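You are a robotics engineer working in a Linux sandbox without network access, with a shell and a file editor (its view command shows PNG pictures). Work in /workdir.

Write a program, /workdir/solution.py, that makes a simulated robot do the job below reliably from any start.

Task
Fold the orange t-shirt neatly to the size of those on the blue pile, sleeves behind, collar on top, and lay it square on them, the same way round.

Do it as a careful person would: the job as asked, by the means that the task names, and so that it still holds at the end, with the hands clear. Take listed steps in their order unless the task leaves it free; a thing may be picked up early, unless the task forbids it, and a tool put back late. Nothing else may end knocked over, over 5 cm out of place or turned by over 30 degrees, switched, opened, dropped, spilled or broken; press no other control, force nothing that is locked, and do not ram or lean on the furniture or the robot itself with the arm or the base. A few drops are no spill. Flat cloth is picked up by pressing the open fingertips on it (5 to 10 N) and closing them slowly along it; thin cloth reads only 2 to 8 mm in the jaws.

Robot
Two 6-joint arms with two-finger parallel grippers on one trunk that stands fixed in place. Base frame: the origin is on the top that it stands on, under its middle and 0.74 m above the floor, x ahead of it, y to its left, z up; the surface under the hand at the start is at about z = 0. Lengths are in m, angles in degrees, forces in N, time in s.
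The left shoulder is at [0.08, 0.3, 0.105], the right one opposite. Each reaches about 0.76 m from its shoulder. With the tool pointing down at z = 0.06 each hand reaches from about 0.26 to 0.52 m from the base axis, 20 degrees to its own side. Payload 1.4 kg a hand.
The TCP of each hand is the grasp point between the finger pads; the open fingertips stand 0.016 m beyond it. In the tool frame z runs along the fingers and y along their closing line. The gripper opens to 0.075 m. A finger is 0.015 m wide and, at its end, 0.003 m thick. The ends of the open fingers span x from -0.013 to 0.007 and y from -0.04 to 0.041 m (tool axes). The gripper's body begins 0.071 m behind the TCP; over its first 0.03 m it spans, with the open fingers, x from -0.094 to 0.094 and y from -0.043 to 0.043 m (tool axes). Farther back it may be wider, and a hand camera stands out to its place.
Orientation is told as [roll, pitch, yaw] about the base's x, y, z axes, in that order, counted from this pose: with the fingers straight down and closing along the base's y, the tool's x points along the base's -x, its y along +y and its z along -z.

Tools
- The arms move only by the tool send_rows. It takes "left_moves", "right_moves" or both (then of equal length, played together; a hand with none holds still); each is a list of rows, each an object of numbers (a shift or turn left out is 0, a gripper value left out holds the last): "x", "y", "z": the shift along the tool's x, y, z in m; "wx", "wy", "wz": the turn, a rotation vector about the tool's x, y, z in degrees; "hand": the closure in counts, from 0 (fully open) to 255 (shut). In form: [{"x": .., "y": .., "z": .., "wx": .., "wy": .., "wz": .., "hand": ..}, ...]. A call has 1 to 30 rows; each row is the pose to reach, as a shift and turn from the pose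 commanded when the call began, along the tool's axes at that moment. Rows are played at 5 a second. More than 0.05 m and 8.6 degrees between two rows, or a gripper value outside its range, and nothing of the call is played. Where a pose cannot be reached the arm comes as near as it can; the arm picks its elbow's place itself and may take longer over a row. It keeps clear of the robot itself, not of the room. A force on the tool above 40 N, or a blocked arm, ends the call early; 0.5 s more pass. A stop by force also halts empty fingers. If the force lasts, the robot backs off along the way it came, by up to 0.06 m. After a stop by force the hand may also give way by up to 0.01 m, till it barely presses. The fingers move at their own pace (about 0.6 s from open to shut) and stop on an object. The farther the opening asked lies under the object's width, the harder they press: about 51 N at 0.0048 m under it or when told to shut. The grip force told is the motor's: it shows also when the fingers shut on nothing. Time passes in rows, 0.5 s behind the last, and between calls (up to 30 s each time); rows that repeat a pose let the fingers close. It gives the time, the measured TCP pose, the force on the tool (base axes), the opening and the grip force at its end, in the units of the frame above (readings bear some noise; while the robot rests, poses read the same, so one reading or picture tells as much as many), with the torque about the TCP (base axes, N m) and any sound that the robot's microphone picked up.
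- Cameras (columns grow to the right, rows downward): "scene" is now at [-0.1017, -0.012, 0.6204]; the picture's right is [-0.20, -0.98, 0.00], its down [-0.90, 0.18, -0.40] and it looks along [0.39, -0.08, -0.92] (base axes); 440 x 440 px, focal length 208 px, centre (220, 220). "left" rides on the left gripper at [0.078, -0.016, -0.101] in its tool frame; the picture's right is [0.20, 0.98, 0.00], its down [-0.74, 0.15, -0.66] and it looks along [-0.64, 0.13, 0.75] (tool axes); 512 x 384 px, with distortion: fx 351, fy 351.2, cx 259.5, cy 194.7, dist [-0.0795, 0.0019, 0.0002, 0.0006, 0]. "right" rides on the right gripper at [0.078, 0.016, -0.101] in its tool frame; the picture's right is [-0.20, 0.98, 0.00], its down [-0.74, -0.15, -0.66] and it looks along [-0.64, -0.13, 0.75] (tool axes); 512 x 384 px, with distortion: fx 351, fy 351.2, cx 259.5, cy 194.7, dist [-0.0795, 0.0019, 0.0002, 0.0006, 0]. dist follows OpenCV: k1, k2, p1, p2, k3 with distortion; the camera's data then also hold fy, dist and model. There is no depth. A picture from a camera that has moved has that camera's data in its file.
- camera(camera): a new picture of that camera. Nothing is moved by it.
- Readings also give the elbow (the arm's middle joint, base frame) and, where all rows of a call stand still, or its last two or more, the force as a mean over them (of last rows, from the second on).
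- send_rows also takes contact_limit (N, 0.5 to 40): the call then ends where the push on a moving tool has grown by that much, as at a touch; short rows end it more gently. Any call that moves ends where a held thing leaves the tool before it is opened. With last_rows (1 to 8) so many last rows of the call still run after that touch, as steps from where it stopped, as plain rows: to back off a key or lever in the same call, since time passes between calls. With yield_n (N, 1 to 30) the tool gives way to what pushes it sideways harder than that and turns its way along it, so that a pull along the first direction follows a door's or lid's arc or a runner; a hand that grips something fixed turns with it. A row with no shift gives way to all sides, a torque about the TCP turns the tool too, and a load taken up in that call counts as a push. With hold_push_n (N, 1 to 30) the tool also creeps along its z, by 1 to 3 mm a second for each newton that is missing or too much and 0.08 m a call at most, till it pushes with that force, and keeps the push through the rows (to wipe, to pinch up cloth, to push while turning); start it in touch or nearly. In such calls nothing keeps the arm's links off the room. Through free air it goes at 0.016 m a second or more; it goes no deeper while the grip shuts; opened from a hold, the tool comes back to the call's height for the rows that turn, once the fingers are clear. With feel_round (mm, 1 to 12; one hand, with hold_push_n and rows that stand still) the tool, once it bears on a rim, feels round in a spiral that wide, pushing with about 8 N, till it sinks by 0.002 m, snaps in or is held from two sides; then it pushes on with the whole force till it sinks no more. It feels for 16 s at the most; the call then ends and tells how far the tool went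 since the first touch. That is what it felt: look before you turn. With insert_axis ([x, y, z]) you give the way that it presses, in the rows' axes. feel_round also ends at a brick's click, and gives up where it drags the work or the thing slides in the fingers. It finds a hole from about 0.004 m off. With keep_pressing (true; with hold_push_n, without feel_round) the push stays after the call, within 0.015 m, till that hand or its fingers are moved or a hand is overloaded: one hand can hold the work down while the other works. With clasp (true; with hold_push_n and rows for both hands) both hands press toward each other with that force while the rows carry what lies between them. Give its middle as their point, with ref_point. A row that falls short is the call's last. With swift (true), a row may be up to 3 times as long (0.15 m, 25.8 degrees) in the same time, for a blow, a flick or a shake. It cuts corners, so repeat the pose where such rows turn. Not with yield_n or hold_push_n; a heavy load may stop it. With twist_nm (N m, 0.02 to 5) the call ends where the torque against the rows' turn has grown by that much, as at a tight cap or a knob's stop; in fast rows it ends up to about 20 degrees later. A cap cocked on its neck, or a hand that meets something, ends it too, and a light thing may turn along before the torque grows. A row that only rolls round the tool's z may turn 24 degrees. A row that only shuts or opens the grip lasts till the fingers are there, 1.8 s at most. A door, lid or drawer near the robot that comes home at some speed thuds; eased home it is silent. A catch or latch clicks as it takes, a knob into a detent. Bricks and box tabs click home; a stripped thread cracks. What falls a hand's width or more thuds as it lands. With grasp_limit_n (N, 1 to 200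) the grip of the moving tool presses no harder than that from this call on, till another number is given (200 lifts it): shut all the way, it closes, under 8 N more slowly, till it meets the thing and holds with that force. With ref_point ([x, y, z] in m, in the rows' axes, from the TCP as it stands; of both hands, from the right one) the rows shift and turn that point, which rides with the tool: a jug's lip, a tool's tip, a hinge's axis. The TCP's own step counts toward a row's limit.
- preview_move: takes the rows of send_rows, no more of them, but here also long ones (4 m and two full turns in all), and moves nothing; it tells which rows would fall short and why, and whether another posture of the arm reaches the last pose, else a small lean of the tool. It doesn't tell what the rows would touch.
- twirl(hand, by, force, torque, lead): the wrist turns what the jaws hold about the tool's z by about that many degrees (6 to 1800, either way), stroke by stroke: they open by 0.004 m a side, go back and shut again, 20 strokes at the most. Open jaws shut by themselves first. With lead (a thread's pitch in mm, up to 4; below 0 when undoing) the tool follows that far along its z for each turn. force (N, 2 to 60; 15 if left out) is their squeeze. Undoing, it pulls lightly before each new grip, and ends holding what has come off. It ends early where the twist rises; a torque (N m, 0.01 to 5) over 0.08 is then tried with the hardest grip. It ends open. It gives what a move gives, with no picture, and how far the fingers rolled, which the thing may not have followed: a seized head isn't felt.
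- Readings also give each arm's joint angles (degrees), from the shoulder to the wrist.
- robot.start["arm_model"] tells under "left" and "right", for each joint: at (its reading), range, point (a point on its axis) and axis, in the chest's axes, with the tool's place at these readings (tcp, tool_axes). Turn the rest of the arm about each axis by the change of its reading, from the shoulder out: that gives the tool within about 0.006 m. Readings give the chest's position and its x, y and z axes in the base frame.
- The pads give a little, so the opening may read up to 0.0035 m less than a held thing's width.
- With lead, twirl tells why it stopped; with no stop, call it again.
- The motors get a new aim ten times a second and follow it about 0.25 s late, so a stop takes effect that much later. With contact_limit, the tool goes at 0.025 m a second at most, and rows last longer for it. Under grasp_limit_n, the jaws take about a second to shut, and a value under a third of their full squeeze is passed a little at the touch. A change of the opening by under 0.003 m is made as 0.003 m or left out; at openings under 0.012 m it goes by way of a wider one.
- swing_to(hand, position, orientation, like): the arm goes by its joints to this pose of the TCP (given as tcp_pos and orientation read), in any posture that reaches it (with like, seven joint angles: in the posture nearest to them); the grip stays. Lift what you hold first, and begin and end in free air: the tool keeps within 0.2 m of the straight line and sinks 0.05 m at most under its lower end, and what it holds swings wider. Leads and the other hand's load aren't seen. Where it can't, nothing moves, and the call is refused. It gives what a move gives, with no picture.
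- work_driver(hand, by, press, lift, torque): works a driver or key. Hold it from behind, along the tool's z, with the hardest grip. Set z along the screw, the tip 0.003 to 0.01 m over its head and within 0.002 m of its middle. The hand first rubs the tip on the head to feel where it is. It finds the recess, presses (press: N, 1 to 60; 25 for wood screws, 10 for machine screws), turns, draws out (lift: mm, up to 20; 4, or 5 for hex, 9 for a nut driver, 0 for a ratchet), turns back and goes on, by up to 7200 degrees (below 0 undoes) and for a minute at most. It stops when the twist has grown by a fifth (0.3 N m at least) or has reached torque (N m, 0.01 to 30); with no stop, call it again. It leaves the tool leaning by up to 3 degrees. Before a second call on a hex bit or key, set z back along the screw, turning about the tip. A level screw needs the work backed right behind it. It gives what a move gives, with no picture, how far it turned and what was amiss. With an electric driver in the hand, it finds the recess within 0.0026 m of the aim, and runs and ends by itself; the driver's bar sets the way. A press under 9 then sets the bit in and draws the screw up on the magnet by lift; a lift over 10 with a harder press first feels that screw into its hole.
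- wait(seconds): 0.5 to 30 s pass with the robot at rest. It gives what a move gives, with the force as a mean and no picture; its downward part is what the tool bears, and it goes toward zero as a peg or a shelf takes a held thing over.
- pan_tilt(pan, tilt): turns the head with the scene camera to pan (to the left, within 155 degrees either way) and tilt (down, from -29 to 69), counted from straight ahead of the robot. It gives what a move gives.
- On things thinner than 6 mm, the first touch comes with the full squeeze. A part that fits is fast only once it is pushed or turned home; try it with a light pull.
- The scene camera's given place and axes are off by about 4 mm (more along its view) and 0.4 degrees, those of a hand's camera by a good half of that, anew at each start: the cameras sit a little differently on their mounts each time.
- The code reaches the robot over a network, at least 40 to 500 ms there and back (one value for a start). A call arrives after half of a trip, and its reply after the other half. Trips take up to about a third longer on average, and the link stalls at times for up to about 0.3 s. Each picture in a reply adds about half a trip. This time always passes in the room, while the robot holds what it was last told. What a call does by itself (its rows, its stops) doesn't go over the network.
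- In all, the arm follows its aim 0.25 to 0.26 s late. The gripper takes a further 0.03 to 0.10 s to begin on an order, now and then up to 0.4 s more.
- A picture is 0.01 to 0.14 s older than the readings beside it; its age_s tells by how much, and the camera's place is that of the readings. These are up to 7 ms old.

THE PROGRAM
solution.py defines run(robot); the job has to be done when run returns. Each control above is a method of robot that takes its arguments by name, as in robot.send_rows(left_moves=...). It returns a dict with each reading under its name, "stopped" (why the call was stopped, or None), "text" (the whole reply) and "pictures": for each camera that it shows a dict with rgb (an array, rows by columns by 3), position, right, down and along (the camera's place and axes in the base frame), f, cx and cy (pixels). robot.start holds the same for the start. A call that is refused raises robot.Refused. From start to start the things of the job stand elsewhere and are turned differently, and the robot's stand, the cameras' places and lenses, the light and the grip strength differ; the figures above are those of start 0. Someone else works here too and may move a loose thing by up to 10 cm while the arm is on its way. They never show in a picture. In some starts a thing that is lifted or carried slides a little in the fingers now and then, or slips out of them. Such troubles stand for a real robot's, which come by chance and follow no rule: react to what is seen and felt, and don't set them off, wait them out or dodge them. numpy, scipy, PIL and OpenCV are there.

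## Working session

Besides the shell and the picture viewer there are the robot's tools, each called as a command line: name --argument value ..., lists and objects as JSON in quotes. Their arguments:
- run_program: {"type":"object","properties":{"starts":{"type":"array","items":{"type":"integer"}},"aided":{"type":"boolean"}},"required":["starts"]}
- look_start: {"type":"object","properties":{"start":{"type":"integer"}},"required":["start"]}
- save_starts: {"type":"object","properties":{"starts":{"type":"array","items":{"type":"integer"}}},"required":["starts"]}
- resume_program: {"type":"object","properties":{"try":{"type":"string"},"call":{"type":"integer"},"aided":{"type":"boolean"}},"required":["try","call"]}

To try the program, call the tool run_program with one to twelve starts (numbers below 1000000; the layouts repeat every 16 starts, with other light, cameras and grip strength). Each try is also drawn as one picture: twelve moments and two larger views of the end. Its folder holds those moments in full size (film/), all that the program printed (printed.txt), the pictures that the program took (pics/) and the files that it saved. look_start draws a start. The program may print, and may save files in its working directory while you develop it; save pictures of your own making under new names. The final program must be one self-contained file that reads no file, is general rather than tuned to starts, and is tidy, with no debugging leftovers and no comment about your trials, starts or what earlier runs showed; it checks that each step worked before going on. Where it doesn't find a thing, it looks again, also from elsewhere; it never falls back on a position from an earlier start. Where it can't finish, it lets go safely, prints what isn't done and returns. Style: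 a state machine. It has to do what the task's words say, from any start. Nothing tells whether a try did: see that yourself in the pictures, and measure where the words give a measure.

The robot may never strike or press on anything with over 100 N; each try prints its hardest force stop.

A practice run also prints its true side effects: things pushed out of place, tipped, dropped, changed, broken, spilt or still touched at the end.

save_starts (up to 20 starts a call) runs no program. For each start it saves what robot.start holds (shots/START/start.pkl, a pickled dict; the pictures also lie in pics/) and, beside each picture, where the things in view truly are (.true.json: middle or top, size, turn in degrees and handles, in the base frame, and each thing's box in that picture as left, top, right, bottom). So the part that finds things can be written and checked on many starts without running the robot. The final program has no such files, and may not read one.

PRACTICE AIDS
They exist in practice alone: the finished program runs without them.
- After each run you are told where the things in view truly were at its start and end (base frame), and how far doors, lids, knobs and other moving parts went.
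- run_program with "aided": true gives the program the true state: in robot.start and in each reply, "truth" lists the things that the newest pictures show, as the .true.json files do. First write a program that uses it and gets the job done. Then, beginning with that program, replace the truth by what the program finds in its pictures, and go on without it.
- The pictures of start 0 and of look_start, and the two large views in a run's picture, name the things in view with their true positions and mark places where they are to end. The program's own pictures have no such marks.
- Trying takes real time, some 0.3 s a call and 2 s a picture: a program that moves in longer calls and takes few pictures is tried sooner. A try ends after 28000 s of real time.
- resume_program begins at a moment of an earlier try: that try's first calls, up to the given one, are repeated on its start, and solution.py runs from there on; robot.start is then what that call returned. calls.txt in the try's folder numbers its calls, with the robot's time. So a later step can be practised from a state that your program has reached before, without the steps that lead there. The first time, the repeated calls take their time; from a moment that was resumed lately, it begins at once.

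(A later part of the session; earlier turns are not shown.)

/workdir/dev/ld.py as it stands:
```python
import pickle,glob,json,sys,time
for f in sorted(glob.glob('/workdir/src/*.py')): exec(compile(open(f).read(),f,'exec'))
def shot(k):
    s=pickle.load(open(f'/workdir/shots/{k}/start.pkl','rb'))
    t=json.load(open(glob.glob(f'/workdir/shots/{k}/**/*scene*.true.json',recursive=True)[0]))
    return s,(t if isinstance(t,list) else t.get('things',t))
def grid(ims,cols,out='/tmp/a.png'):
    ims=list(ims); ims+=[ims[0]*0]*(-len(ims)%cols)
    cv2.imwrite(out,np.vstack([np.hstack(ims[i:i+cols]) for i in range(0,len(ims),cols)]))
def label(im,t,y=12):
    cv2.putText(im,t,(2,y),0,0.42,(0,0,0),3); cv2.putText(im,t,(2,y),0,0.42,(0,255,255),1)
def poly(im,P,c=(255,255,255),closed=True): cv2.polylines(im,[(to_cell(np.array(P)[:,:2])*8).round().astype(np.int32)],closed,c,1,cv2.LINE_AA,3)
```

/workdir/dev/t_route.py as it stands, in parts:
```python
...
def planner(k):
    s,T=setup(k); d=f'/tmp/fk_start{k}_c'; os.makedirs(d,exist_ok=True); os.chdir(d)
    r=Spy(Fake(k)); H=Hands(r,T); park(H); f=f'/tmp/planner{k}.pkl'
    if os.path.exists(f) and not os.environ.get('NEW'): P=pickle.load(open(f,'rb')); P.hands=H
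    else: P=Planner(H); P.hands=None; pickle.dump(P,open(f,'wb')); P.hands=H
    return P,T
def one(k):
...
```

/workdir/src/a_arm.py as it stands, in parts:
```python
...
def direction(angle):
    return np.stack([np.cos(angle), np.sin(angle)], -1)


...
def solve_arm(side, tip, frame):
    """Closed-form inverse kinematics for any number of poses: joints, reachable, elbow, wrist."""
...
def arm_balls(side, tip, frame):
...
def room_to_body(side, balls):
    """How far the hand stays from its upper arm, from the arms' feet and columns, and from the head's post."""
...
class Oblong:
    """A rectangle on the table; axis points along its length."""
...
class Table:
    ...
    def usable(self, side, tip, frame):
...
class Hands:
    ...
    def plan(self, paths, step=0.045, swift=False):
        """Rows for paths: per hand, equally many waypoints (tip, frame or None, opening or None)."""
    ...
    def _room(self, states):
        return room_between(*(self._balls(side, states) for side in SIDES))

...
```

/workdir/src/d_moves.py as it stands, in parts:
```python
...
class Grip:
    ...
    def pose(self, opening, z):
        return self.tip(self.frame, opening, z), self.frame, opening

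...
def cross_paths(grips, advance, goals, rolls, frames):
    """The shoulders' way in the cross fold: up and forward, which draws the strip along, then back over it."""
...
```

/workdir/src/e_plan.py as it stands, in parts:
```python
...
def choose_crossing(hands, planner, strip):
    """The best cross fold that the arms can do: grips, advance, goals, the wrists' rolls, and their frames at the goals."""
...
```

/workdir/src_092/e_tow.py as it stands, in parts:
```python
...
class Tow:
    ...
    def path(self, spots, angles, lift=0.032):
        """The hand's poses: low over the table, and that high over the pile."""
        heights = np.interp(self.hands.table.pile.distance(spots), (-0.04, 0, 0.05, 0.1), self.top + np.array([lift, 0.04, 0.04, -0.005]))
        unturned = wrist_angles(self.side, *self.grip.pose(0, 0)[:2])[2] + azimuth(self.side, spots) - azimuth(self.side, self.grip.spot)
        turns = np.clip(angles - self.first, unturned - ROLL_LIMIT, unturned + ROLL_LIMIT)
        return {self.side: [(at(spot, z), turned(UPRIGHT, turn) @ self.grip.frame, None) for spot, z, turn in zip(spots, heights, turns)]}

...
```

```bash
cd /workdir; for s in 80 81 84 85 87 88 89 90 91 92 93 94; do echo "== $s: $(ls runs/098_start$s/t*.jpg | sed 's/.*\/t[0-9]*_//; s/.jpg//' | tr '\n' ' ')"; grep -E "FOLD1|STRIP|CROSSED|PACKET|TRUE|crossing" runs/098_start$s/log.txt | cut -c1-170; done
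```

```text
== 80: spre_0.28D spre_0.35U spre_0.77D spre_0.61U spre_0.74D spre_0.59D spre_0.48D turn54_0.75U turn32_0.62U turn10_0.89U turn23_0.66D turn10_1.12U turn23_0.73D turn23_0.86U turn54_0.92U turn32_0.84U turn12_0.89U 
== 81: spre_0.30D spre_0.41D turn30_0.74D turn21_0.66U spre_0.55D turn10_0.83U turn23_0.82D turn54_0.85U turn23_0.84D spre_0.56D turn21_0.75D turn10_0.72D turn54_0.86D turn23_1.27D turn30_0.99U fold_1.05U second_0.83 strip strip strip spre_0.52D 
#248 t418 FOLD1 fit 0.83 edge [0.073 0.091] sleeve -0.245 0.110 hem -0.157 0.420
#258 t433 STRIP [0.246 0.197] -120.0 0.420 x 0.179 fill 0.99 over 0.011
#261 t436 STRIP [0.246 0.197] -120.0 0.419 x 0.179 fill 0.99 over 0.012
#264 t438 STRIP [0.246 0.197] -120.0 0.419 x 0.179 fill 0.99 over 0.011
== 84: spre_0.33D spre_0.46D spre_0.50D spre_0.49D spre_0.50D spre_0.54D spre_0.55U turn03_0.71D spre_0.75D turn10_0.73U turn23_0.73D turn12_1.06U fold_1.11U second_0.88 strip crossed packet packet packet spre_0.42U 
#192 t348 FOLD1 fit 0.88 edge [0.104 0.095] sleeve -0.249 0.109 hem -0.160 0.424
#202 t365 STRIP [ 0.305 -0.101] 121.0 0.421 x 0.180 fill 0.99 over 0.012
#202 t365 crossing cost 0.6 advance 0.16 room 0.033 (-1, 1) tilts [25, 10, 21, 10] rolls [61, -74] q6 [-4, 32, -113, 55]
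#217 t390 CROSSED 0.218 x 0.185 fill 0.97 over 0.012
#218 t390 PACKET 0.218 x 0.184 fill 0.97 over 0.012 print True miss 0.528 off [-0.022  0.389] turn -59
#227 t410 TRUE mid [-0.003 -0.003] turn -8 size 0.200 x 0.152 neck [-0.113 -0.016] top 0.083 pile [0.246, 0.321] -88.0
#230 t415 PACKET 0.212 x 0.198 fill 0.96 over 0.009 print True miss 0.022 off [-0.005 -0.009] turn -5
#239 t434 TRUE mid [-0.018  0.006] turn -6 size 0.172 x 0.213 neck [-0.119 -0.019] top 0.076 pile [0.245, 0.322] -89.0
#241 t437 TRUE mid [-0.012  0.008] turn -16 size 0.168 x 0.222 neck [-0.118  0.001] top 0.075 pile [0.245, 0.322] -89.0
#244 t441 PACKET 0.190 x 0.261 fill 0.93 over 0.014 print True miss 0.055 off [-0.016  0.017] turn -1
== 85: spre_0.30D turn01_0.73D turn32_0.84U turn21_0.93D turn30_1.05D turn21_0.80U turn30_0.92D spre_0.64U turn45_0.70D turn23_0.94D turn21_1.14D turn30_1.04D fold_0.83U second_0.82 strip crossed packet packet packet 
#204 t401 FOLD1 fit 0.82 edge [0.087 0.088] sleeve -0.237 0.138 hem -0.162 0.428
#214 t419 STRIP [0.269 0.154] -108.0 0.416 x 0.186 fill 0.98 over 0.009
#214 t419 crossing cost 0.8 advance 0.19 room 0.029 (-1, 1) tilts [5, 20, 5, 18] rolls [74, -58] q6 [-31, 35, -66, 113]
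#228 t446 CROSSED 0.210 x 0.202 fill 0.98 over 0.009
#229 t446 PACKET 0.210 x 0.201 fill 0.99 over 0.009 print True miss 0.463 off [-0.173  0.262] turn -89
#234 t461 PACKET 0.215 x 0.197 fill 0.97 over 0.010 print True miss 0.311 off [-0.19   0.265] turn -22
#242 t481 TRUE mid [-0.019  0.011] turn 9 size 0.182 x 0.163 neck [-0.124  0.01 ] top 0.085 pile [0.315, -0.233] 66.0
#244 t484 TRUE mid [-0.012  0.004] turn 8 size 0.177 x 0.171 neck [-0.117  0.006] top 0.084 pile [0.316, -0.234] 66.0
#247 t490 PACKET 0.219 x 0.202 fill 0.96 over 0.008 print True miss 0.016 off [-0.007  0.002] turn 3
== 87: spre_0.30D spre_0.31D spre_0.33D spre_0.57U turn32_0.91D turn21_0.94D turn30_1.13D fold_0.91U second_0.85 turn30_0.85D fold_0.99U second_0.86 turn30_0.86D turn21_0.78U turn30_0.95D spre_0.72U turn10_0.81D spre_0.54D turn45_0.82D 
#120 t226 FOLD1 fit 0.85 edge [0.112 0.099] sleeve -0.234 0.105 hem -0.161 0.433
#154 t279 FOLD1 fit 0.86 edge [0.111 0.103] sleeve -0.241 0.127 hem -0.163 0.422
== 88: spre_0.30D spre_0.33D spre_0.47D spre_0.50D spre_0.41D spre_0.49D spre_0.60D turn23_0.76D turn21_0.93D turn30_1.04D fold_0.94U second_0.88 strip crossed packet spre_0.44D spre_0.55U spre_0.81D turn23_0.82D turn45_0.94D 
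#162 t280 FOLD1 fit 0.88 edge [0.107 0.098] sleeve -0.246 0.112 hem -0.164 0.423
#178 t310 STRIP [0.3   0.255] -94.0 0.427 x 0.191 fill 0.99 over 0.010
#178 t310 crossing cost 3.3 advance 0.16 room 0.030 (-1, 1) tilts [11, 7, 11, 37] rolls [58, -77] q6 [113, 17, 89, 99]
#192 t336 CROSSED 0.213 x 0.199 fill 0.98 over 0.010
#193 t336 PACKET 0.214 x 0.200 fill 0.98 over 0.010 print True miss 0.498 off [0.178 0.275] turn -106
== 89: spre_0.30D turn45_0.73D turn23_0.71D turn21_1.38D turn30_1.25D fold_0.92U second_0.82 strip crossed packet packet packet 
#101 t207 FOLD1 fit 0.82 edge [0.094 0.099] sleeve -0.244 0.120 hem -0.162 0.429
#111 t226 STRIP [0.269 0.205] -104.0 0.434 x 0.178 fill 0.99 over 0.009
#111 t226 crossing cost 2.1 advance 0.19 room 0.031 (-1, 1) tilts [30, 15, 20, 28] rolls [73, -68] q6 [-58, 32, -61, 113]
#125 t253 CROSSED 0.214 x 0.184 fill 0.98 over 0.008
#126 t253 PACKET 0.213 x 0.184 fill 0.99 over 0.008 print True miss 0.478 off [-0.116  0.268] turn -95
#131 t268 PACKET 0.217 x 0.181 fill 0.98 over 0.005 print True miss 0.310 off [-0.1    0.243] turn -28
#139 t288 TRUE mid [-0.027  0.001] turn -2 size 0.179 x 0.175 neck [-0.126  0.025] top 0.099 pile [0.327, -0.16] 81.0
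#141 t291 TRUE mid [-0.005 -0.001] turn -0 size 0.174 x 0.176 neck [-0.103  0.02 ] top 0.098 pile [0.327, -0.16] 81.0
#144 t296 PACKET 0.222 x 0.187 fill 0.95 over 0.008 print True miss 0.016 off [0.007 0.001] turn -3
== 90: spre_0.29D spre_0.29D turn45_0.81D turn23_0.83D turn21_1.20D turn30_1.07D fold_0.93U second_0.82 strip crossed packet packet packet 
#112 t191 FOLD1 fit 0.82 edge [0.085 0.092] sleeve -0.245 0.112 hem -0.159 0.433
#122 t206 STRIP [0.279 0.204] -107.0 0.428 x 0.188 fill 0.99 over 0.011
#122 t206 crossing cost 1.8 advance 0.19 room 0.032 (-1, 1) tilts [25, 15, 25, 28] rolls [71, -67] q6 [-35, 31, -56, 113]
#137 t230 CROSSED 0.214 x 0.190 fill 0.98 over 0.011
#138 t230 PACKET 0.215 x 0.189 fill 0.98 over 0.011 print True miss 0.505 off [-0.077  0.281] turn -105
#143 t242 PACKET 0.221 x 0.189 fill 0.96 over 0.010 print True miss 0.354 off [-0.077  0.267] turn -37
#151 t261 TRUE mid [-0.016 -0.001] turn -4 size 0.177 x 0.203 neck [-0.124 -0.005] top 0.088 pile [0.31, -0.168] 87.0
#153 t264 TRUE mid [-0.    -0.001] turn -5 size 0.176 x 0.204 neck [-0.108 -0.004] top 0.086 pile [0.31, -0.168] 87.0
#156 t268 PACKET 0.223 x 0.202 fill 0.97 over 0.008 print True miss 0.012 off [ 0.002 -0.   ] turn -2
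== 91: spre_0.32D spre_0.30D spre_0.50U spre_0.42D spre_0.40D turn32_0.87U spre_0.58D turn23_0.97D turn12_1.18D spre_0.40D spre_0.41D turn32_0.85D turn03_1.20D turn12_1.19D 
== 92: spre_0.29D turn32_0.69U turn12_1.30U fold_1.15U second_0.87 turn12_0.87D fold_1.01U second_0.91 turn12_0.91D fold_1.06U second_0.84 turn12_0.84D fold_1.06U second_0.87 strip strip strip spre_0.52D spre_0.53D spre_0.48D turn12_0.92D turn12_0.92D 
#72 t126 FOLD1 fit 0.87 edge [0.112 0.097] sleeve -0.242 0.106 hem -0.159 0.430
#105 t174 FOLD1 fit 0.91 edge [0.112 0.089] sleeve -0.240 0.114 hem -0.149 0.425
#139 t222 FOLD1 fit 0.84 edge [0.112 0.089] sleeve -0.235 0.138 hem -0.161 0.430
#172 t270 FOLD1 fit 0.87 edge [0.107 0.089] sleeve -0.236 0.128 hem -0.149 0.430
#182 t286 STRIP [ 0.289 -0.075] 108.0 0.416 x 0.191 fill 0.99 over 0.015
#182 t286 crossing cost 0.7 advance 0.16 room 0.032 (-1, 1) tilts [7, 11, 7, 11] rolls [75, -74] q6 [-17, -113, -102, -58]
#196 t304 STRIP [ 0.287 -0.074] 108.0 0.409 x 0.198 fill 0.98 over 0.013
#196 t304 crossing cost 0.7 advance 0.16 room 0.031 (-1, 1) tilts [7, 7, 7, 7] rolls [75, -74] q6 [-16, -113, -101, -59]
#210 t324 STRIP [ 0.284 -0.073] 108.0 0.405 x 0.200 fill 0.99 over 0.013
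#210 t324 crossing cost 0.7 advance 0.16 room 0.031 (-1, 1) tilts [7, 7, 7, 7] rolls [75, -74] q6 [-16, -113, -101, -58]
== 93: spre_0.31D turn45_0.68D turn23_0.73D turn21_1.20D turn30_1.21D fold_0.84U second_0.87 strip spre_0.50D fold_0.83U second_0.82 turn30_0.82D fold_0.95U second_0.78 strip spre_0.55D spre_0.68U turn23_0.76D spre_0.60U spre_0.48U 
#98 t183 FOLD1 fit 0.87 edge [0.1   0.099] sleeve -0.250 0.105 hem -0.165 0.432
#108 t200 STRIP [0.235 0.084] -103.0 0.427 x 0.150 fill 0.99 over 0.011
#141 t258 FOLD1 fit 0.82 edge [0.11  0.083] sleeve -0.246 0.116 hem -0.165 0.406
#174 t312 FOLD1 fit 0.78 edge [0.094 0.086] sleeve -0.249 0.121 hem -0.169 0.411
#184 t328 STRIP [0.235 0.082] -103.0 0.422 x 0.160 fill 0.99 over 0.010
== 94: spre_0.31D turn32_0.72U turn12_1.32U fold_1.19U second_0.82 strip crossed packet packet packet spre_0.35D spre_0.34D spre_0.34D spre_0.34D spre_0.39D spre_0.58U fold_0.91U second_0.83 strip crossed packet packet packet 
#65 t126 FOLD1 fit 0.82 edge [0.108 0.087] sleeve -0.241 0.105 hem -0.159 0.430
#75 t144 STRIP [ 0.282 -0.138] 120.0 0.426 x 0.179 fill 0.99 over 0.014
#75 t144 crossing cost 0.6 advance 0.16 room 0.037 (-1, 1) tilts [30, 6, 41, 6] rolls [59, -74] q6 [-36, 30, -113, 53]
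#90 t172 CROSSED 0.215 x 0.183 fill 0.95 over 0.009
#91 t172 PACKET 0.215 x 0.183 fill 0.95 over 0.009 print True miss 0.492 off [0.039 0.345] turn -62
#96 t186 PACKET 0.219 x 0.183 fill 0.94 over 0.007 print True miss 0.298 off [-0.109  0.251] turn -20
#104 t204 TRUE mid [-0.026 -0.002] turn -13 size 0.187 x 0.184 neck [-0.121 -0.024] top 0.079 pile [0.263, 0.251] -84.0
#106 t209 TRUE mid [-0.014 -0.001] turn -15 size 0.190 x 0.185 neck [-0.113 -0.012] top 0.079 pile [0.263, 0.251] -84.0
#109 t213 PACKET 0.212 x 0.206 fill 0.97 over 0.015 print True miss 0.027 off [-0.001  0.011] turn -4
#205 t398 FOLD1 fit 0.83 edge [0.089 0.097] sleeve -0.241 0.114 hem -0.160 0.430
#215 t416 STRIP [ 0.307 -0.118] 120.0 0.416 x 0.184 fill 0.99 over 0.011
#215 t416 crossing cost 0.6 advance 0.19 room 0.030 (-1, 1) tilts [20, 5, 17, 5] rolls [62, -74] q6 [-24, 13, -113, 44]
#230 t448 CROSSED 0.227 x 0.197 fill 0.98 over 0.013
#231 t448 PACKET 0.227 x 0.197 fill 0.98 over 0.013 print True miss 0.508 off [0.056 0.32 ] turn -79
#236 t462 PACKET 0.229 x 0.192 fill 0.98 over 0.016 print True miss 0.321 off [-0.1    0.261] turn -26
#244 t480 TRUE mid [-0.01   0.012] turn -18 size 0.178 x 0.212 neck [-0.127 -0.025] top 0.085 pile [0.247, 0.277] -75.0
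#246 t483 TRUE mid [-0.008  0.012] turn -20 size 0.170 x 0.214 neck [-0.122 -0.027] top 0.084 pile [0.247, 0.277] -75.0
#248 t487 TRUE mid [-0.005  0.015] turn -20 size 0.174 x 0.217 neck [-0.122 -0.023] top 0.086 pile [0.247, 0.277] -75.0
#252 t495 PACKET 0.220 x 0.239 fill 0.92 over 0.017 print True miss 0.059 off [-0.002  0.024] turn -5
```

```bash
cd /workdir; python3 dev/cx.py 098 packet 220; for s in 84 88 94; do echo == $s; grep -E "COLLAR|SEEN|CARRY|held|PACKET|TRUE" runs/098_start$s/log.txt | awk '/PACKET/{f=1} f' | cut -c1-190 | head -24; done
```

```text
== 84
#218 t390 PACKET 0.218 x 0.184 fill 0.97 over 0.012 print True miss 0.528 off [-0.022  0.389] turn -59
#218 t390 COLLAR 0.019
#218 t390 CARRY 0 [ 0.276 -0.06 ] 122.0 z [0.15  0.11  0.172] cost 2.0 (carry 2.0, as is 2.0) tilts [17, 8] tries 0
#224 t401 held {'left': 0.0055, 'right': 0.0065}
#227 t410 SEEN [ 0.003 -0.004] 1
#227 t410 TRUE mid [-0.003 -0.003] turn -8 size 0.200 x 0.152 neck [-0.113 -0.016] top 0.083 pile [0.246, 0.321] -88.0
#230 t415 PACKET 0.212 x 0.198 fill 0.96 over 0.009 print True miss 0.022 off [-0.005 -0.009] turn -5
#230 t415 COLLAR 0.020
#230 t415 CARRY 0 [0.255 0.338] 176.0 z [0.245 0.02  0.2  ] cost 87.8 (carry 87.8, as is 87.8) tilts [3, 33] tries 0
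#236 t426 held {'left': 0.006, 'right': 0.003}
#239 t434 SEEN [ 0.    -0.016] 12
#239 t434 TRUE mid [-0.018  0.006] turn -6 size 0.172 x 0.213 neck [-0.119 -0.019] top 0.076 pile [0.245, 0.322] -89.0
#241 t437 SEEN [-0.002 -0.003] 3
#241 t437 TRUE mid [-0.012  0.008] turn -16 size 0.168 x 0.222 neck [-0.118  0.001] top 0.075 pile [0.245, 0.322] -89.0
#244 t441 PACKET 0.190 x 0.261 fill 0.93 over 0.014 print True miss 0.055 off [-0.016  0.017] turn -1
#244 t441 COLLAR 0.028
#250 t450 held {'left': 0.0027}
== 88
#193 t336 PACKET 0.214 x 0.200 fill 0.98 over 0.010 print True miss 0.498 off [0.178 0.275] turn -106
#193 t336 COLLAR 0.034
#200 t346 held {'left': 0.0024, 'right': 0.0027}
#213 t370 held {'left': 0.0025, 'right': 0.0021}
#227 t394 held {'left': 0.0016, 'right': 0.0022}
#241 t419 held {'left': 0.0026, 'right': 0.0026}
#255 t442 held {'left': 0.0018, 'right': 0.003}
== 94
#91 t172 PACKET 0.215 x 0.183 fill 0.95 over 0.009 print True miss 0.492 off [0.039 0.345] turn -62
#91 t172 COLLAR 0.010
#91 t172 CARRY left [0.4  0.02] 166.0 z [0.15  0.11  0.172] cost 2.0 (carry 0.5, as is 3.5) tilts [8, 7] tries 0
#96 t186 PACKET 0.219 x 0.183 fill 0.94 over 0.007 print True miss 0.298 off [-0.109  0.251] turn -20
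#96 t186 COLLAR 0.002
#96 t186 CARRY 0 [0.394 0.012] 166.0 z [0.15  0.11  0.172] cost 0.5 (carry 0.5, as is 0.5) tilts [8, 16] tries 0
#102 t198 held {'left': 0.0069, 'right': 0.0058}
#104 t204 SEEN [-0.007 -0.01 ] 9
#104 t204 TRUE mid [-0.026 -0.002] turn -13 size 0.187 x 0.184 neck [-0.121 -0.024] top 0.079 pile [0.263, 0.251] -84.0
#106 t209 SEEN [ 0.004 -0.001] 3
#106 t209 TRUE mid [-0.014 -0.001] turn -15 size 0.190 x 0.185 neck [-0.113 -0.012] top 0.079 pile [0.263, 0.251] -84.0
#109 t213 PACKET 0.212 x 0.206 fill 0.97 over 0.015 print True miss 0.027 off [-0.001  0.011] turn -4
#109 t213 COLLAR 0.023
#115 t223 held {'right': 0.0}
#118 t229 held {'right': 0.0}
#121 t235 held {'right': 0.0}
#129 t247 held {'right': 0.0}
#132 t254 held {'right': 0.0}
#135 t260 held {'right': 0.0}
  143 send_rows t276.3 w1570 L [0.1686, 0.3334, 0.0676] F[0.0, -1.0, 2.0] w0.0050 g19 n=10 STOP stopped in row 5 (left hand): the held thing left the tool; the commanded pose is now the meas
#143 t276 TROUBLE a move ended early: stopped in row 5 (left hand): the held thing left the tool; the commanded pose is now the measured one
#153 t291 held {'left': 0.0029}
#164 t328 held {'left': 0.0027, 'right': 0.0022}
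#178 t354 held {'left': 0.0034, 'right': 0.0026}
```

View /tmp/a.png

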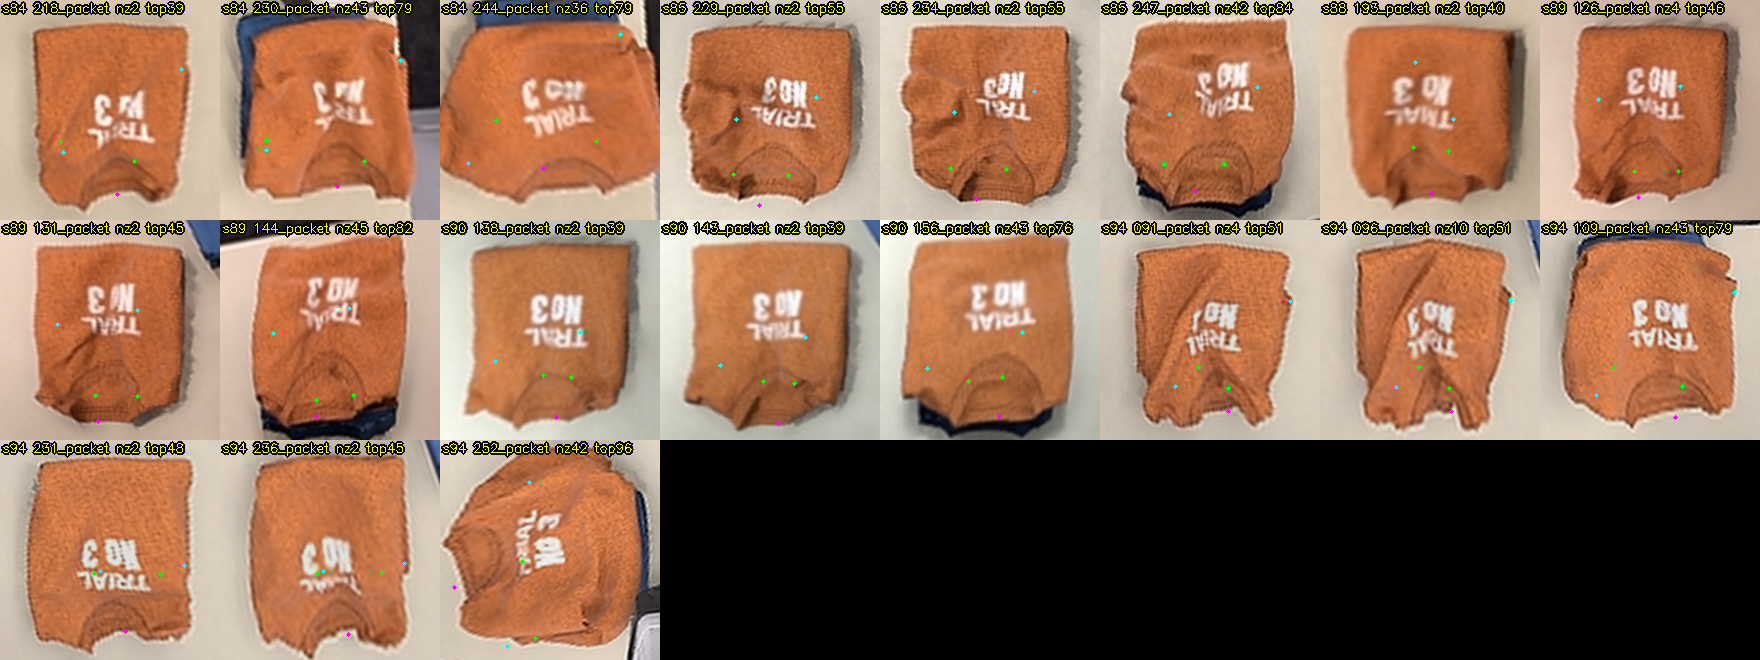

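```bash
cd /workdir; grep -h FOLD_HOLD src_095/e_plan.py | head -1; grep FOLD1 runs/096_*/log.txt | sed 's/runs.096_//; s/.log.txt//' | cut -c1-100; echo; grep -E "no way" runs/098_start81/log.txt | head -18 | cut -c1-120; echo; sed -n '/#182 t286 STRIP/,/#196/p' runs/098_start92/log.txt | cut -c1-230; echo; grep -n -B3 -A12 "fell short" runs/098_start87/log.txt | cut -c1-420 | head -30
```

```text
FOLD_HOLD = np.array([[0.106, 0.05], HEM_HOLD])                         # the shoulder on the first fold's line, and the hem
start64:#76 t154 FOLD1 fit 0.88 edge [0.112 0.069] sleeve -0.239 0.130 hem -0.157 0.411
start66:#172 t376 FOLD1 fit 0.91 edge [0.089 0.107] sleeve -0.244 0.108 hem -0.152 0.431
start67:#155 t257 FOLD1 fit 0.80 edge [0.093 0.111] sleeve -0.233 0.136 hem -0.161 0.431
start68:#132 t241 FOLD1 fit 0.79 edge [0.097 0.092] sleeve -0.247 0.105 hem -0.161 0.431
start70:#105 t198 FOLD1 fit 0.94 edge [0.098 0.106] sleeve -0.246 0.113 hem -0.160 0.424
start72:#157 t264 FOLD1 fit 0.90 edge [0.106 0.104] sleeve -0.244 0.111 hem -0.159 0.430
start73:#90 t174 FOLD1 fit 0.86 edge [0.1   0.091] sleeve -0.245 0.108 hem -0.160 0.432
start73:#208 t386 FOLD1 fit 0.89 edge [0.098 0.092] sleeve -0.241 0.108 hem -0.160 0.430
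start74:#101 t173 FOLD1 fit 0.90 edge [0.089 0.1  ] sleeve -0.243 0.114 hem -0.156 0.421
start77:#55 t104 FOLD1 fit 0.88 edge [0.088 0.105] sleeve -0.245 0.109 hem -0.156 0.444
start79:#139 t231 FOLD1 fit 0.88 edge [0.1   0.105] sleeve -0.241 0.120 hem -0.161 0.426

#258 t433 no way 2.3 0.16 1 the left hand cannot pinch at [0.104 0.089]
#258 t433 no way 2.4 0.13 1 the left hand cannot pinch at [0.104 0.089]
#258 t433 no way 2.4 0.10 1 the left hand cannot pinch at [0.104 0.089]
#258 t433 no way 2.5 0.07 1 the left hand cannot pinch at [0.104 0.089]
#258 t433 no way 2.7 0.04 1 the left hand cannot pinch at [0.104 0.089]
#258 t433 no way 2.8 0.19 1 the left hand cannot pinch at [0.104 0.089]
#258 t433 no way 3.0 0.16 0.5 the left hand cannot pinch at [0.104 0.089]
#258 t433 no way 3.2 0.13 0.5 the left hand cannot pinch at [0.104 0.089]
#258 t433 no way 3.2 0.10 0.5 the left hand cannot pinch at [0.104 0.089]
#258 t433 no way 3.3 0.07 0.5 the left hand cannot pinch at [0.104 0.089]
#258 t433 no way 3.3 0.01 1 the left hand cannot pinch at [0.104 0.089]
#258 t433 no way 3.4 0.22 1 the left hand cannot pinch at [0.104 0.089]
#258 t433 no way 3.5 0.04 0.5 the left hand cannot pinch at [0.104 0.089]
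#258 t433 no way 3.6 0.19 0.5 the left hand cannot pinch at [0.104 0.089]
#258 t433 no way 3.8 0.16 0 the left hand cannot pinch at [0.104 0.089]
#258 t433 no way 3.9 0.25 1 the left hand cannot pinch at [0.104 0.089]
#258 t433 no way 3.9 0.13 0 the left hand cannot pinch at [0.104 0.089]
#258 t433 no way 3.9 0.10 0 the left hand cannot pinch at [0.104 0.089]

#182 t286 STRIP [ 0.289 -0.075] 108.0 0.416 x 0.191 fill 0.99 over 0.015
#182 t286 crossing cost 0.7 advance 0.16 room 0.032 (-1, 1) tilts [7, 11, 7, 11] rolls [75, -74] q6 [-17, -113, -102, -58]
  183 send_rows t289.3 w1406 L [0.3638, -0.0661, 0.0608] F[-1.0, 1.2, -0.4] w0.0199 g0 R [0.2186, -0.113, 0.058] F[0.4, 2.8, 0.3] w0.0203 g0 n=9
  184 camera t289.3 w1407 left oc [[0.401, -0.255, 0.013], [0.305, -0.274, 0.007], [0.263, 0.054, 0.011], [0.227, 0.007, 0.016]] neck [0.241, 0.13, 0.002] open 0.53 top 0.038
#184 t289 shift left [0.    0.002] fit 0.98 lag [-0.0001  0.0001 -0.0049] tilt 7
  185 camera t289.3 w1407 right oc [[0.401, -0.255, 0.013], [0.305, -0.274, 0.007], [0.263, 0.054, 0.011], [0.227, 0.007, 0.016]] neck [0.241, 0.13, 0.002] open 0.53 top 0.038
#185 t289 shift right [-0.002  0.   ] fit 0.99 lag [ 0.0015 -0.0011 -0.0023] tilt 12
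  186 send_rows t290.3 w1408 L [0.3638, -0.0653, 0.1046] F[-3.2, 3.2, -3.6] w0.0199 g0 R [0.219, -0.1121, 0.1024] F[2.3, 4.3, -0.2] w0.0203 g0 n=1
  187 send_rows t291.9 w1409 L [0.3139, 0.124, 0.0879] F[6.1, -3.8, 2.7] w0.0416 g0 R [0.157, 0.0748, 0.0863] F[-0.8, 4.5, 3.3] w0.0423 g0 n=5
  188 send_rows t292.7 w1410 L [0.3133, 0.1244, 0.0505] F[1.8, -0.9, 2.9] w0.0416 g0 R [0.1563, 0.0761, 0.0484] F[-0.2, 3.7, 1.6] w0.0423 g0 n=1
  189 camera t292.7 w1411 left oc [[0.401, -0.255, 0.013], [0.305, -0.274, 0.007], [0.263, 0.054, 0.011], [0.227, 0.007, 0.016]] neck [0.241, 0.13, 0.002] open 0.53 top 0.034
#189 t293 shift left [ 0.002 -0.002] fit 0.97 lag [ 0.0002 -0.0006 -0.0039] tilt 7
  190 camera t292.7 w1413 right oc [[0.401, -0.255, 0.013], [0.305, -0.274, 0.007], [0.263, 0.054, 0.011], [0.227, 0.007, 0.016]] neck [0.241, 0.13, 0.002] open 0.53 top 0.034
#190 t293 shift right [-0.03   0.018] fit 0.89 lag [ 0.0013 -0.0005 -0.0021] tilt 12
  191 send_rows t295.8 w1429 L [0.315, 0.1215, 0.021] F[-2.8, 1.8, 8.1] w0.0416 g0 R [0.1314, 0.0929, 0.0261] F[-1.2, 3.3, 8.6] w0.0423 g1 n=10
#191 t296 touch {'left': ([-0.0019, 0.0016, -0.0111], 8.1), 'right': ([0.0008, 0.0004, -0.0154], 8.6)}
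  192 send_rows t298.4 w1448 L [0.3104, 0.1028, 0.0359] F[-1.5, 0.9, -2.2] w0.0024 g52 R [0.1393, 0.0733, 0.0348] F[0.2, 1.8, -3.4] w0.0032 g52 n=10
#192 t298 held {'left': 0.0024, 'right': 0.0032}
#192 t298 TROUBLE no way is open to the hands
#192 t298 STATE recover
  193 send_rows t300.4 w1460 L [0.3101, 0.103, 0.0382] F[-1.2, 0.7, -3.0] w0.0024 g52 R [0.1402, 0.0732, 0.0379] F[0.1, 0.7, -5.5] w0.0032 g52 n=1
  194 send_rows t301.5 w1466 L [0.3101, 0.1016, 0.0426] F[-0.9, 0.9, -1.5] w0.0749 g0 R [0.1385, 0.0741, 0.041] F[-0.1, -0.1, -1.3] w0.0749 g0 n=3
#194 t302 STATE fold_across
  195 send_rows t304.3 w1472 L [0.3845, 0.3105, 0.346] F[-0.6, -2.0, -3.9] w0.0749 g0 R [0.3804, -0.3065, 0.3493] F[-2.2, 1.5, -3.5] w0.0749 g0 n=10
  196 camera t304.3 w1473 scene oc [[0.398, -0.253, 0.013], [0.298, -0.267, 0.006], [0.262, 0.058, 0.011], [0.233, 0.011, 0.017]] neck [0.239, 0.128, 0.002] open 0.53 top 0.04
#196 t304 STRIP [ 0.287 -0.074] 108.0 0.409 x 0.198 fill 0.98 over 0.013

450-  228 send_rows t392.4 w1869 L [0.2322, -0.0497, 0.0345] F[-1.3, 1.8, -2.6] w0.0020 g52 R [0.4659, -0.0035, 0.0364] F[-2.4, -1.6, -1.7] w0.0026 g48 n=11
451-#228 t392 held {'left': 0.002, 'right': 0.0026}
452-  229 send_rows t393.6 w1876 L [0.2329, -0.0485, 0.1163] F[1.1, -0.7, 1.2] w0.0020 g52 R [0.4624, -0.0011, 0.1309] F[1.5, 0.6, 0.6] w0.0026 g48 n=8 | left hand out of reach, approached as far as the arm can: row 2 (row 2: the arm would meet the other arm; short by 0.02 m and 3.0 degrees)
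453:#229 t394 TROUBLE a move ended early: it fell short
454-#229 t394 STATE recover
455-  230 send_rows t395.0 w1883 L [0.2317, -0.0466, 0.0436] F[2.8, -4.0, 1.7] w0.0020 g52 R [0.4637, -0.002, 0.0457] F[0.8, 0.7, 3.3] w0.0026 g48 n=3
456-  231 send_rows t396.2 w1890 L [0.2306, -0.0458, 0.0425] F[1.5, -1.6, -0.1] w0.0748 g0 R [0.4644, -0.0021, 0.0458] F[-3.4, -2.6, -1.1] w0.0745 g0 n=3
457-#231 t396 STATE assess
458-  232 send_rows t397.3 w1895 L [0.2302, -0.0458, 0.0892] F[-1.2, 2.5, -1.4] w0.0748 g0 R [0.4651, -0.0025, 0.1229] F[-9.1, -6.7, -5.6] w0.0745 g0 n=3 | left hand out of reach, approached as far as the arm can: row 2 (row 2: the arm would meet the other arm; short by 0.033 m and 0.0 degrees)
459:#232 t397 TROUBLE a move ended early: it fell short
460-#232 t397 STATE recover
461-  233 send_rows t398.6 w1898 L [0.2296, -0.0448, 0.0905] F[1.1, -0.1, -0.5] w0.0748 g0 R [0.4645, -0.0014, 0.1277] F[1.8, 0.8, -0.2] w0.0745 g0 n=3
462-#233 t399 STATE assess
463-  234 send_rows t399.6 w1899 L [0.23, -0.0446, 0.1263] F[-1.1, 2.8, -3.7] w0.0748 g0 R [0.464, -0.0017, 0.1678] F[-12.0, -9.6, -7.3] w0.0745 g0 n=2 | left hand out of reach, approached as far as the arm can: row 2 (row 2: the arm would meet the other arm; short by 0.038 m and 0.0 degrees)
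464:#234 t400 TROUBLE a move ended early: it fell short
465-#234 t400 STATE recover
466-  235 send_rows t400.9 w1899 L [0.2309, -0.045, 0.1302] F[0.4, 0.6, -0.6] w0.0748 g0 R [0.4642, -0.002, 0.1722] F[-2.8, -2.8, -2.7] w0.0745 g0 n=3
467-#235 t401 STATE assess
468-  236 send_rows t401.8 w1900 L [0.2306, -0.045, 0.1446] F[-1.3, 0.9, -1.4] w0.0748 g0 R [0.4642, -0.002, 0.1722] F[-3.1, -2.1, -2.3] w0.0745 g0 n=1 | left hand out of reach, approached as far as the arm can: row 1 (row 1: the arm would meet the other arm; short by 0.024 m and 0.0 degrees)
469:#236 t402 TROUBLE a move ended early: it fell short
470-#236 t402 STATE recover
471-  237 send_rows t403.0 w1901 L [0.2303, -0.0443, 0.1455] F[0.0, 2.1, -0.4] w0.0748 g0 R [0.4645, -0.0018, 0.1763] F[-2.7, -1.8, -2.1] w0.0745 g0 n=3
472-#237 t403 STATE assess
473-  238 send_rows t403.9 w1901 L [0.2303, -0.0443, 0.1456] F[0.1, 0.8, -0.6] w0.0748 g0 R [0.4645, -0.0018, 0.1763] F[-2.4, -2.6, -1.8] w0.0745 g0 n=1 | left hand out of reach, approached as far as the arm can: row 1 (row 1: the arm would meet the other arm; short by 0.018 m and 0.0 degrees)
474:#238 t404 TROUBLE a move ended early: it fell short
475-#238 t404 STATE recover
476-  239 send_rows t405.2 w1902 L [0.2301, -0.0444, 0.1466] F[0.1, 1.1, -1.3] w0.0748 g0 R [0.4648, -0.0016, 0.1782] F[-2.6, -2.8, -1.7] w0.0745 g0 n=3
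477-#239 t405 STATE assess
478-  240 send_rows t406.0 w1902 L [0.2301, -0.0444, 0.1466] F[-0.5, 1.1, -1.2] w0.0748 g0 R [0.4648, -0.0016, 0.1783] F[-2.9, -2.9, -2.2] w0.0745 g0 n=1 | left hand out of reach, approached as far as the arm can: row 1 (row 1: the arm would meet the other arm; short by 0.017 m and 0.0 degrees)
479:#240 t406 TROUBLE a move ended early: it fell short
```

```bash
cd /workdir; cat > /tmp/v.py <<'EOF'
exec(open('/workdir/dev/ld.py').read())
ims=[]
for s,n in ((92,189),(92,190),(92,204)):
    p=pickle.load(open(f'/workdir/runs/098_start{s}/cam{n:03d}.pkl','rb'))['pic']; ims.append(np.ascontiguousarray(p['rgb'][...,::-1]))
im=cv2.imread(glob.glob('/workdir/runs/098_start92/t182*')[0]); ims.append(cv2.resize(im,(512,384)))
grid(ims,4)
EOF
python3 /tmp/v.py; grep -h "shift" runs/09[68]_*/log.txt | sed 's/.*shift \w* \[ *//; s/\].*fit/ /; s/lag.*tilt//' | awk '{d=sqrt($1*$1+$2*$2); b=int(d/0.005); c[b]++; f[b]+=$3} END{for(i=0;i<10;i++) if(c[i]) print i*0.005, c[i], f[i]/c[i]}'
```

```text
0 136 0.966912
0.005 202 0.962277
0.01 204 0.957598
0.015 70 0.952286
0.02 41 0.934634
0.025 14 0.915714
0.03 12 0.899167
0.035 7 0.851429
```

View /tmp/a.png

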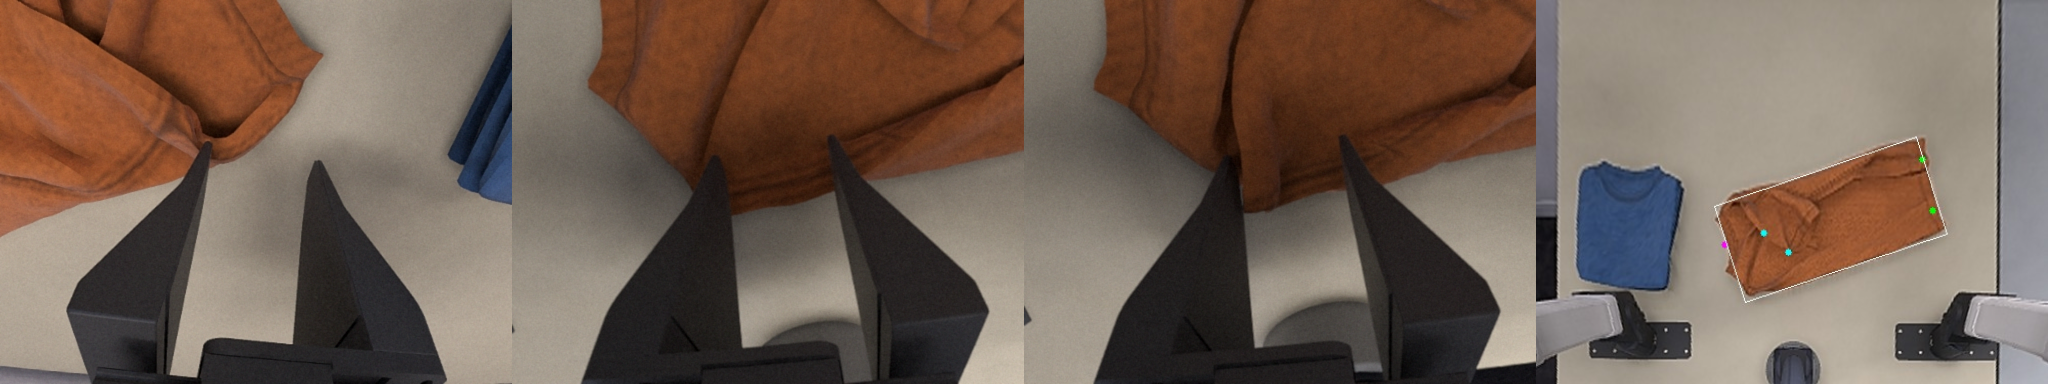

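```bash
cd /workdir; cat dev/t_cross.py; cat dev/fake.py | head -60; cat dev/t_route.py
```

```text
# cross-fold planning on the strips of a batch: t_cross.py RUN
import sys,os,re; sys.path.insert(0,'/workdir/dev')
exec(open('/workdir/dev/t_route.py').read().split('def one(k)')[0])
if os.environ.get('X'): exec(os.environ['X'])
def one(a):
    st,x,y,h,l,w=a; P,T=planner(st%16); P.hands.table=T; P.table=T; strip=Oblong((x,y),direction(np.radians(h)),l,w-0.008); t0=time.process_time()
    try: choose_crossing(P.hands,P,strip); o=[l for l in open('log.txt') if 'crossing' in l][-1].split('crossing')[1].strip()
    except Trouble as e: o=e
    print(st,st%16,'cpu %.0f'%(time.process_time()-t0),o,flush=True)
A={}
for f in sorted(glob.glob(f'/workdir/runs/{sys.argv[1]}_*/log.txt')):
    for m in re.findall(r'STRIP \[ *(\S+) +(\S+) *\] (\S+) (\S+) x (\S+)',open(f).read())[:1]: st=int(f.split('start')[1].split('/')[0]); A[st]=(st,*map(float,m))
import multiprocessing as mp
with mp.Pool(2) as p: p.map(one,list(A.values()),1)
# dry run of solution.py against a robot that only follows rows and replays one picture
import sys,os,pickle,numpy as np,runpy
from scipy.spatial.transform import Rotation as Rot
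class Fake:
    class Refused(Exception): pass
    def __init__(s,st,pics=None):
        s.start=pickle.load(open(f'/workdir/shots/{st}/start.pkl','rb')); s.r={k:v for k,v in s.start.items() if k!='pictures'}; s.r['text']=''; s.pics=pics
    def pan_tilt(s,**k): return dict(s.r)
    def wait(s,**k): return dict(s.r)
    def swing_to(s,hand,position,orientation): s.r[hand+'_tcp_pos']=position; s.r[hand+'_orientation']=orientation; return dict(s.r)
    def camera(s,camera):
        if s.pics and camera=='scene':
            d=pickle.load(open(s.pics.pop(0) if len(s.pics)>1 else s.pics[0],'rb')); return {'pictures':{camera:d['pic']},'truth':d['truth'],'stopped':None}
        return {'pictures':{camera:s.start['pictures'][camera]},'stopped':None}
    def send_rows(s,swift=False,**k):
        R0=np.diag([-1.,1,-1]); sc=3 if swift else 1
        for h in ('left','right'):
            rows=k.get(h+'_moves')
            if not rows: continue
            assert len(rows)<=30
            lp=np.zeros(3); lr=Rot.identity()
            for r in rows:
                p=np.array([r[a] for a in 'xyz']); w=Rot.from_rotvec([r['w'+a] for a in 'xyz'],degrees=True)
                assert np.linalg.norm(p-lp)<=0.05*sc and np.degrees((w*lr.inv()).magnitude())<=8.6*sc,(p-lp,np.degrees((w*lr.inv()).magnitude()))
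                lp,lr=p,w
            R=Rot.from_euler('xyz',s.r[h+'_orientation'],degrees=True).as_matrix()@R0
            s.r[h+'_tcp_pos']=list((np.array(s.r[h+'_tcp_pos'])+R@lp).round(5)); s.r[h+'_orientation']=list(Rot.from_matrix(R@lr.as_matrix()@R0).as_euler('xyz',degrees=True))
            s.r[h+'_tcp_pos']=[float(v) for v in s.r[h+'_tcp_pos']]
            s.r[h+'_gripper_width']=max(0.004,0.075*(1-rows[-1]['hand']/255)); s.r[h+'_grip_force']=50; n=len(rows)
        s.r['clock']+=0.2*n+0.7
        return dict(s.r)
if __name__=='__main__':
    for st in sys.argv[1:]:
        os.makedirs(f'/tmp/fk_start{st}',exist_ok=True); os.chdir(f'/tmp/fk_start{st}')
        f=Fake(int(st)); runpy.run_path('/workdir/solution.py')['run'](f); print(st,'clock',round(f.r['clock']))
# planned routes from a hem hold, face up and face down, in all layouts
import sys,os; sys.path.insert(0,'/workdir/dev')
from fake import Fake
exec(open('/workdir/dev/t_two.py').read().split('A=np.radians')[0]); exec(open('/workdir/dev/dbg.py').read())
def planner(k):
    s,T=setup(k); d=f'/tmp/fk_start{k}_c'; os.makedirs(d,exist_ok=True); os.chdir(d)
    r=Spy(Fake(k)); H=Hands(r,T); park(H); f=f'/tmp/planner{k}.pkl'
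    if os.path.exists(f) and not os.environ.get('NEW'): P=pickle.load(open(f,'rb')); P.hands=H
    else: P=Planner(H); P.hands=None; pickle.dump(P,open(f,'wb')); P.hands=H
    return P,T
def one(k):
    P,T=planner(k); ims=[]; out='%2d far %.2f L %.2f '%(k,T.far,T.edge['left'])
    for hold in HEM_HOLDS:
        im=np.full(MAP_SHAPE+(3,),60,np.uint8); poly(im,[[0,T.edge['left']],[T.far,T.edge['left']],[T.far,-T.edge['right']],[0,-T.edge['right']]],(120,120,120))
        for o in ROBOT_FEET: poly(im,o.corners(),(200,200,200))
        poly(im,T.pile.corners(),(255,100,0)); out+=' | %.1f:'%P.to_go[hold]
        for col in ((0,140,255),(0,255,0),(255,0,255),(255,255,255)):
            pts=HANDLES[list(hold)]; lay=P.best_lay[hold]; pl=lambda uv:lay.place(as_held(pts,uv)[0]); poly(im,pl(SHIRT_OUTLINE),col); Hs=pl(HANDLES)
            ready=as_held(pts,pts)[1] and (P.first_side<0) not in hold; c={h:P.pair_cost(Hs[h[0]],Hs[h[1]]) for h in HOLDS}; nxt=min(c,key=lambda h:c[h]+P.to_go[h])
            if ready and 2*P.pair_cost(*pl(P.fold_hold))<c[nxt]+P.to_go[nxt]: out+=' fold(%.1f)'%P.pair_cost(*pl(P.fold_hold)); poly(im,pl(P.fold_hold),col,False); break
            out+=' %d%d(%.1f,in %.3f)'%(*nxt,c[nxt],T.inside(Hs[list(nxt)]).min()); poly(im,Hs[list(nxt)],col,False); hold=nxt
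        im=cv2.resize(im[40:410,60:540],None,fx=0.45,fy=0.45,interpolation=cv2.INTER_AREA); label(im,str(k)); ims.append(im)
    print(out,flush=True); return np.hstack(ims)
if __name__=='__main__':
    import multiprocessing as mp
    with mp.Pool(2) as p: grid(p.map(one,[int(a) for a in sys.argv[1:]] or range(16),1),4)
```

```bash
cd /workdir; cat > /tmp/t92.py <<'EOF'
import sys,os; sys.path.insert(0,'/workdir/dev')
exec(open('/workdir/dev/t_route.py').read().split('def one(k)')[0])
P,T=planner(12); H=P.hands; H.table=T; P.table=T
strip=Oblong((0.289,-0.075),direction(np.radians(108)),0.416,0.191)
grips,adv,goals,rolls,frames=choose_crossing(H,P,strip)
print(open('log.txt').read().split('\n')[-2])
for side,sh in (('left',[0.002,-0.002]),('right',[-0.03,0.018])):
    g=grips[side]; print(side,g.spot); g.spot=g.spot+sh; H.aim[side]=g.pose(0,0.022)[:2]; H.opening[side]=0
    print(np.degrees(solve_arm(side,*H.aim[side])[0]).round(), T.usable(side,*H.aim[side]), room_to_body(side,arm_balls(side,*H.aim[side])))
print('room',H._room({}))
for k in range(1,7):
    try: H.plan({s:p[:k] for s,p in cross_paths(grips,adv,goals,rolls,frames).items()}); print(k,'ok')
    except Trouble as e: print(k,e)
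EOF
NEW=1 python3 /tmp/t92.py
```

```text
#3 t1 crossing cost 0.7 advance 0.16 room 0.032 (-1, 1) tilts [7, 7, 7, 7] rolls [75, -74] q6 [-17, -113, -101, -59]
left [0.30948394 0.10304398]
[-35.  16. 106.  51.  -2. -17.] True 0.1456096127697099
right [0.16777652 0.05700045]
[  88.   24.   97.   61.   -7. -110.] True 0.02102847990654162
room 0.006200992939760494
1 ok
2 the right hand cannot reach [0.085 0.226 0.13 ]
3 the right hand cannot reach [0.085 0.226 0.13 ]
4 the right hand cannot reach [0.085 0.226 0.13 ]
5 the right hand cannot reach [0.085 0.226 0.13 ]
6 the right hand cannot reach [0.085 0.226 0.13 ]
```

```bash
cd /workdir; cat dev/sheet.py; cat dev/zz.py
```

```text
import sys,glob,cv2,numpy as np,re
# sheet.py RUN pattern width starts... : one row per start
run,pat,w=sys.argv[1],sys.argv[2],int(sys.argv[3]); starts=sys.argv[4:] or sorted((d.split('start')[-1] for d in glob.glob(f'/workdir/runs/{run}_*')),key=int)
cols=1760//w; cells=[]
for s in starts:
    fs=[f for f in sorted(glob.glob(f'/workdir/runs/{run}_*start{s}/t*.jpg')) if re.search(pat,f.split('/')[-1])]
    row=[]
    for f in fs:
        im=cv2.imread(f); h=int(w*0.72); k=min(w/im.shape[1],h/im.shape[0]); im=cv2.resize(im,None,fx=k,fy=k,interpolation=cv2.INTER_AREA if k<1 else cv2.INTER_CUBIC)[:h,:w]
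        c=np.zeros((h,w,3),np.uint8); c[:im.shape[0],:im.shape[1]]=im
        t=f's{s} '+f.split('/')[-1][1:-4]; cv2.putText(c,t,(2,12),0,0.45,(0,0,0),3); cv2.putText(c,t,(2,12),0,0.45,(0,255,255),1); row.append(c)
    cells.append(row)
n=max(map(len,cells)); blank=np.zeros((int(w*0.72),w,3),np.uint8)
if n<=cols//2 or n==1:
    flat=[c for r in cells for c in r+[blank]*(n-len(r))]; cols=cols//n*n
else:
    cols=min(cols,n); flat=[c for r in cells for c in r+[blank]*(-len(r)%cols)]
flat+=[blank]*(-len(flat)%cols)
cv2.imwrite('/tmp/a.png',np.vstack([np.hstack(flat[i:i+cols]) for i in range(0,len(flat),cols)]))
# zz.py RUN_START [first] [size]: every picture of a run, zoomed on the shirt
exec(open('/workdir/dev/ld.py').read())
ims=[]; first=int(sys.argv[2]) if len(sys.argv)>2 else 0; S=int(sys.argv[3]) if len(sys.argv)>3 else 280
for f in sorted(glob.glob('/workdir/runs/'+sys.argv[1]+'/cam*.pkl')):
    if int(f[-7:-4])<first: continue
    p=pickle.load(open(f,'rb'))['pic']; v=np.ascontiguousarray(p['rgb'][...,::-1])
    ys,xs=np.nonzero(largest_patch(is_orange(p['rgb'])))
    if len(ys)<10: continue
    c=((xs.min()+xs.max())/2,(ys.min()+ys.max())/2); s=int(max(np.ptp(xs),np.ptp(ys),70)*1.45)
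    v=cv2.getRectSubPix(cv2.copyMakeBorder(v,300,300,300,300,0),(s,s),(c[0]+300,c[1]+300))
    if 'dist' in p and p['down'][2]>0: v=v[::-1,::-1]
    v=cv2.resize(v,(S,S),interpolation=cv2.INTER_CUBIC); label(v,f[-7:-4]+(' hand' if 'dist' in p else '')); ims.append(v)
grid(ims,1400//S)
```

```bash
cd /workdir; python3 dev/sheet.py 098 t 290 80 81
```

```text
(no output)
```

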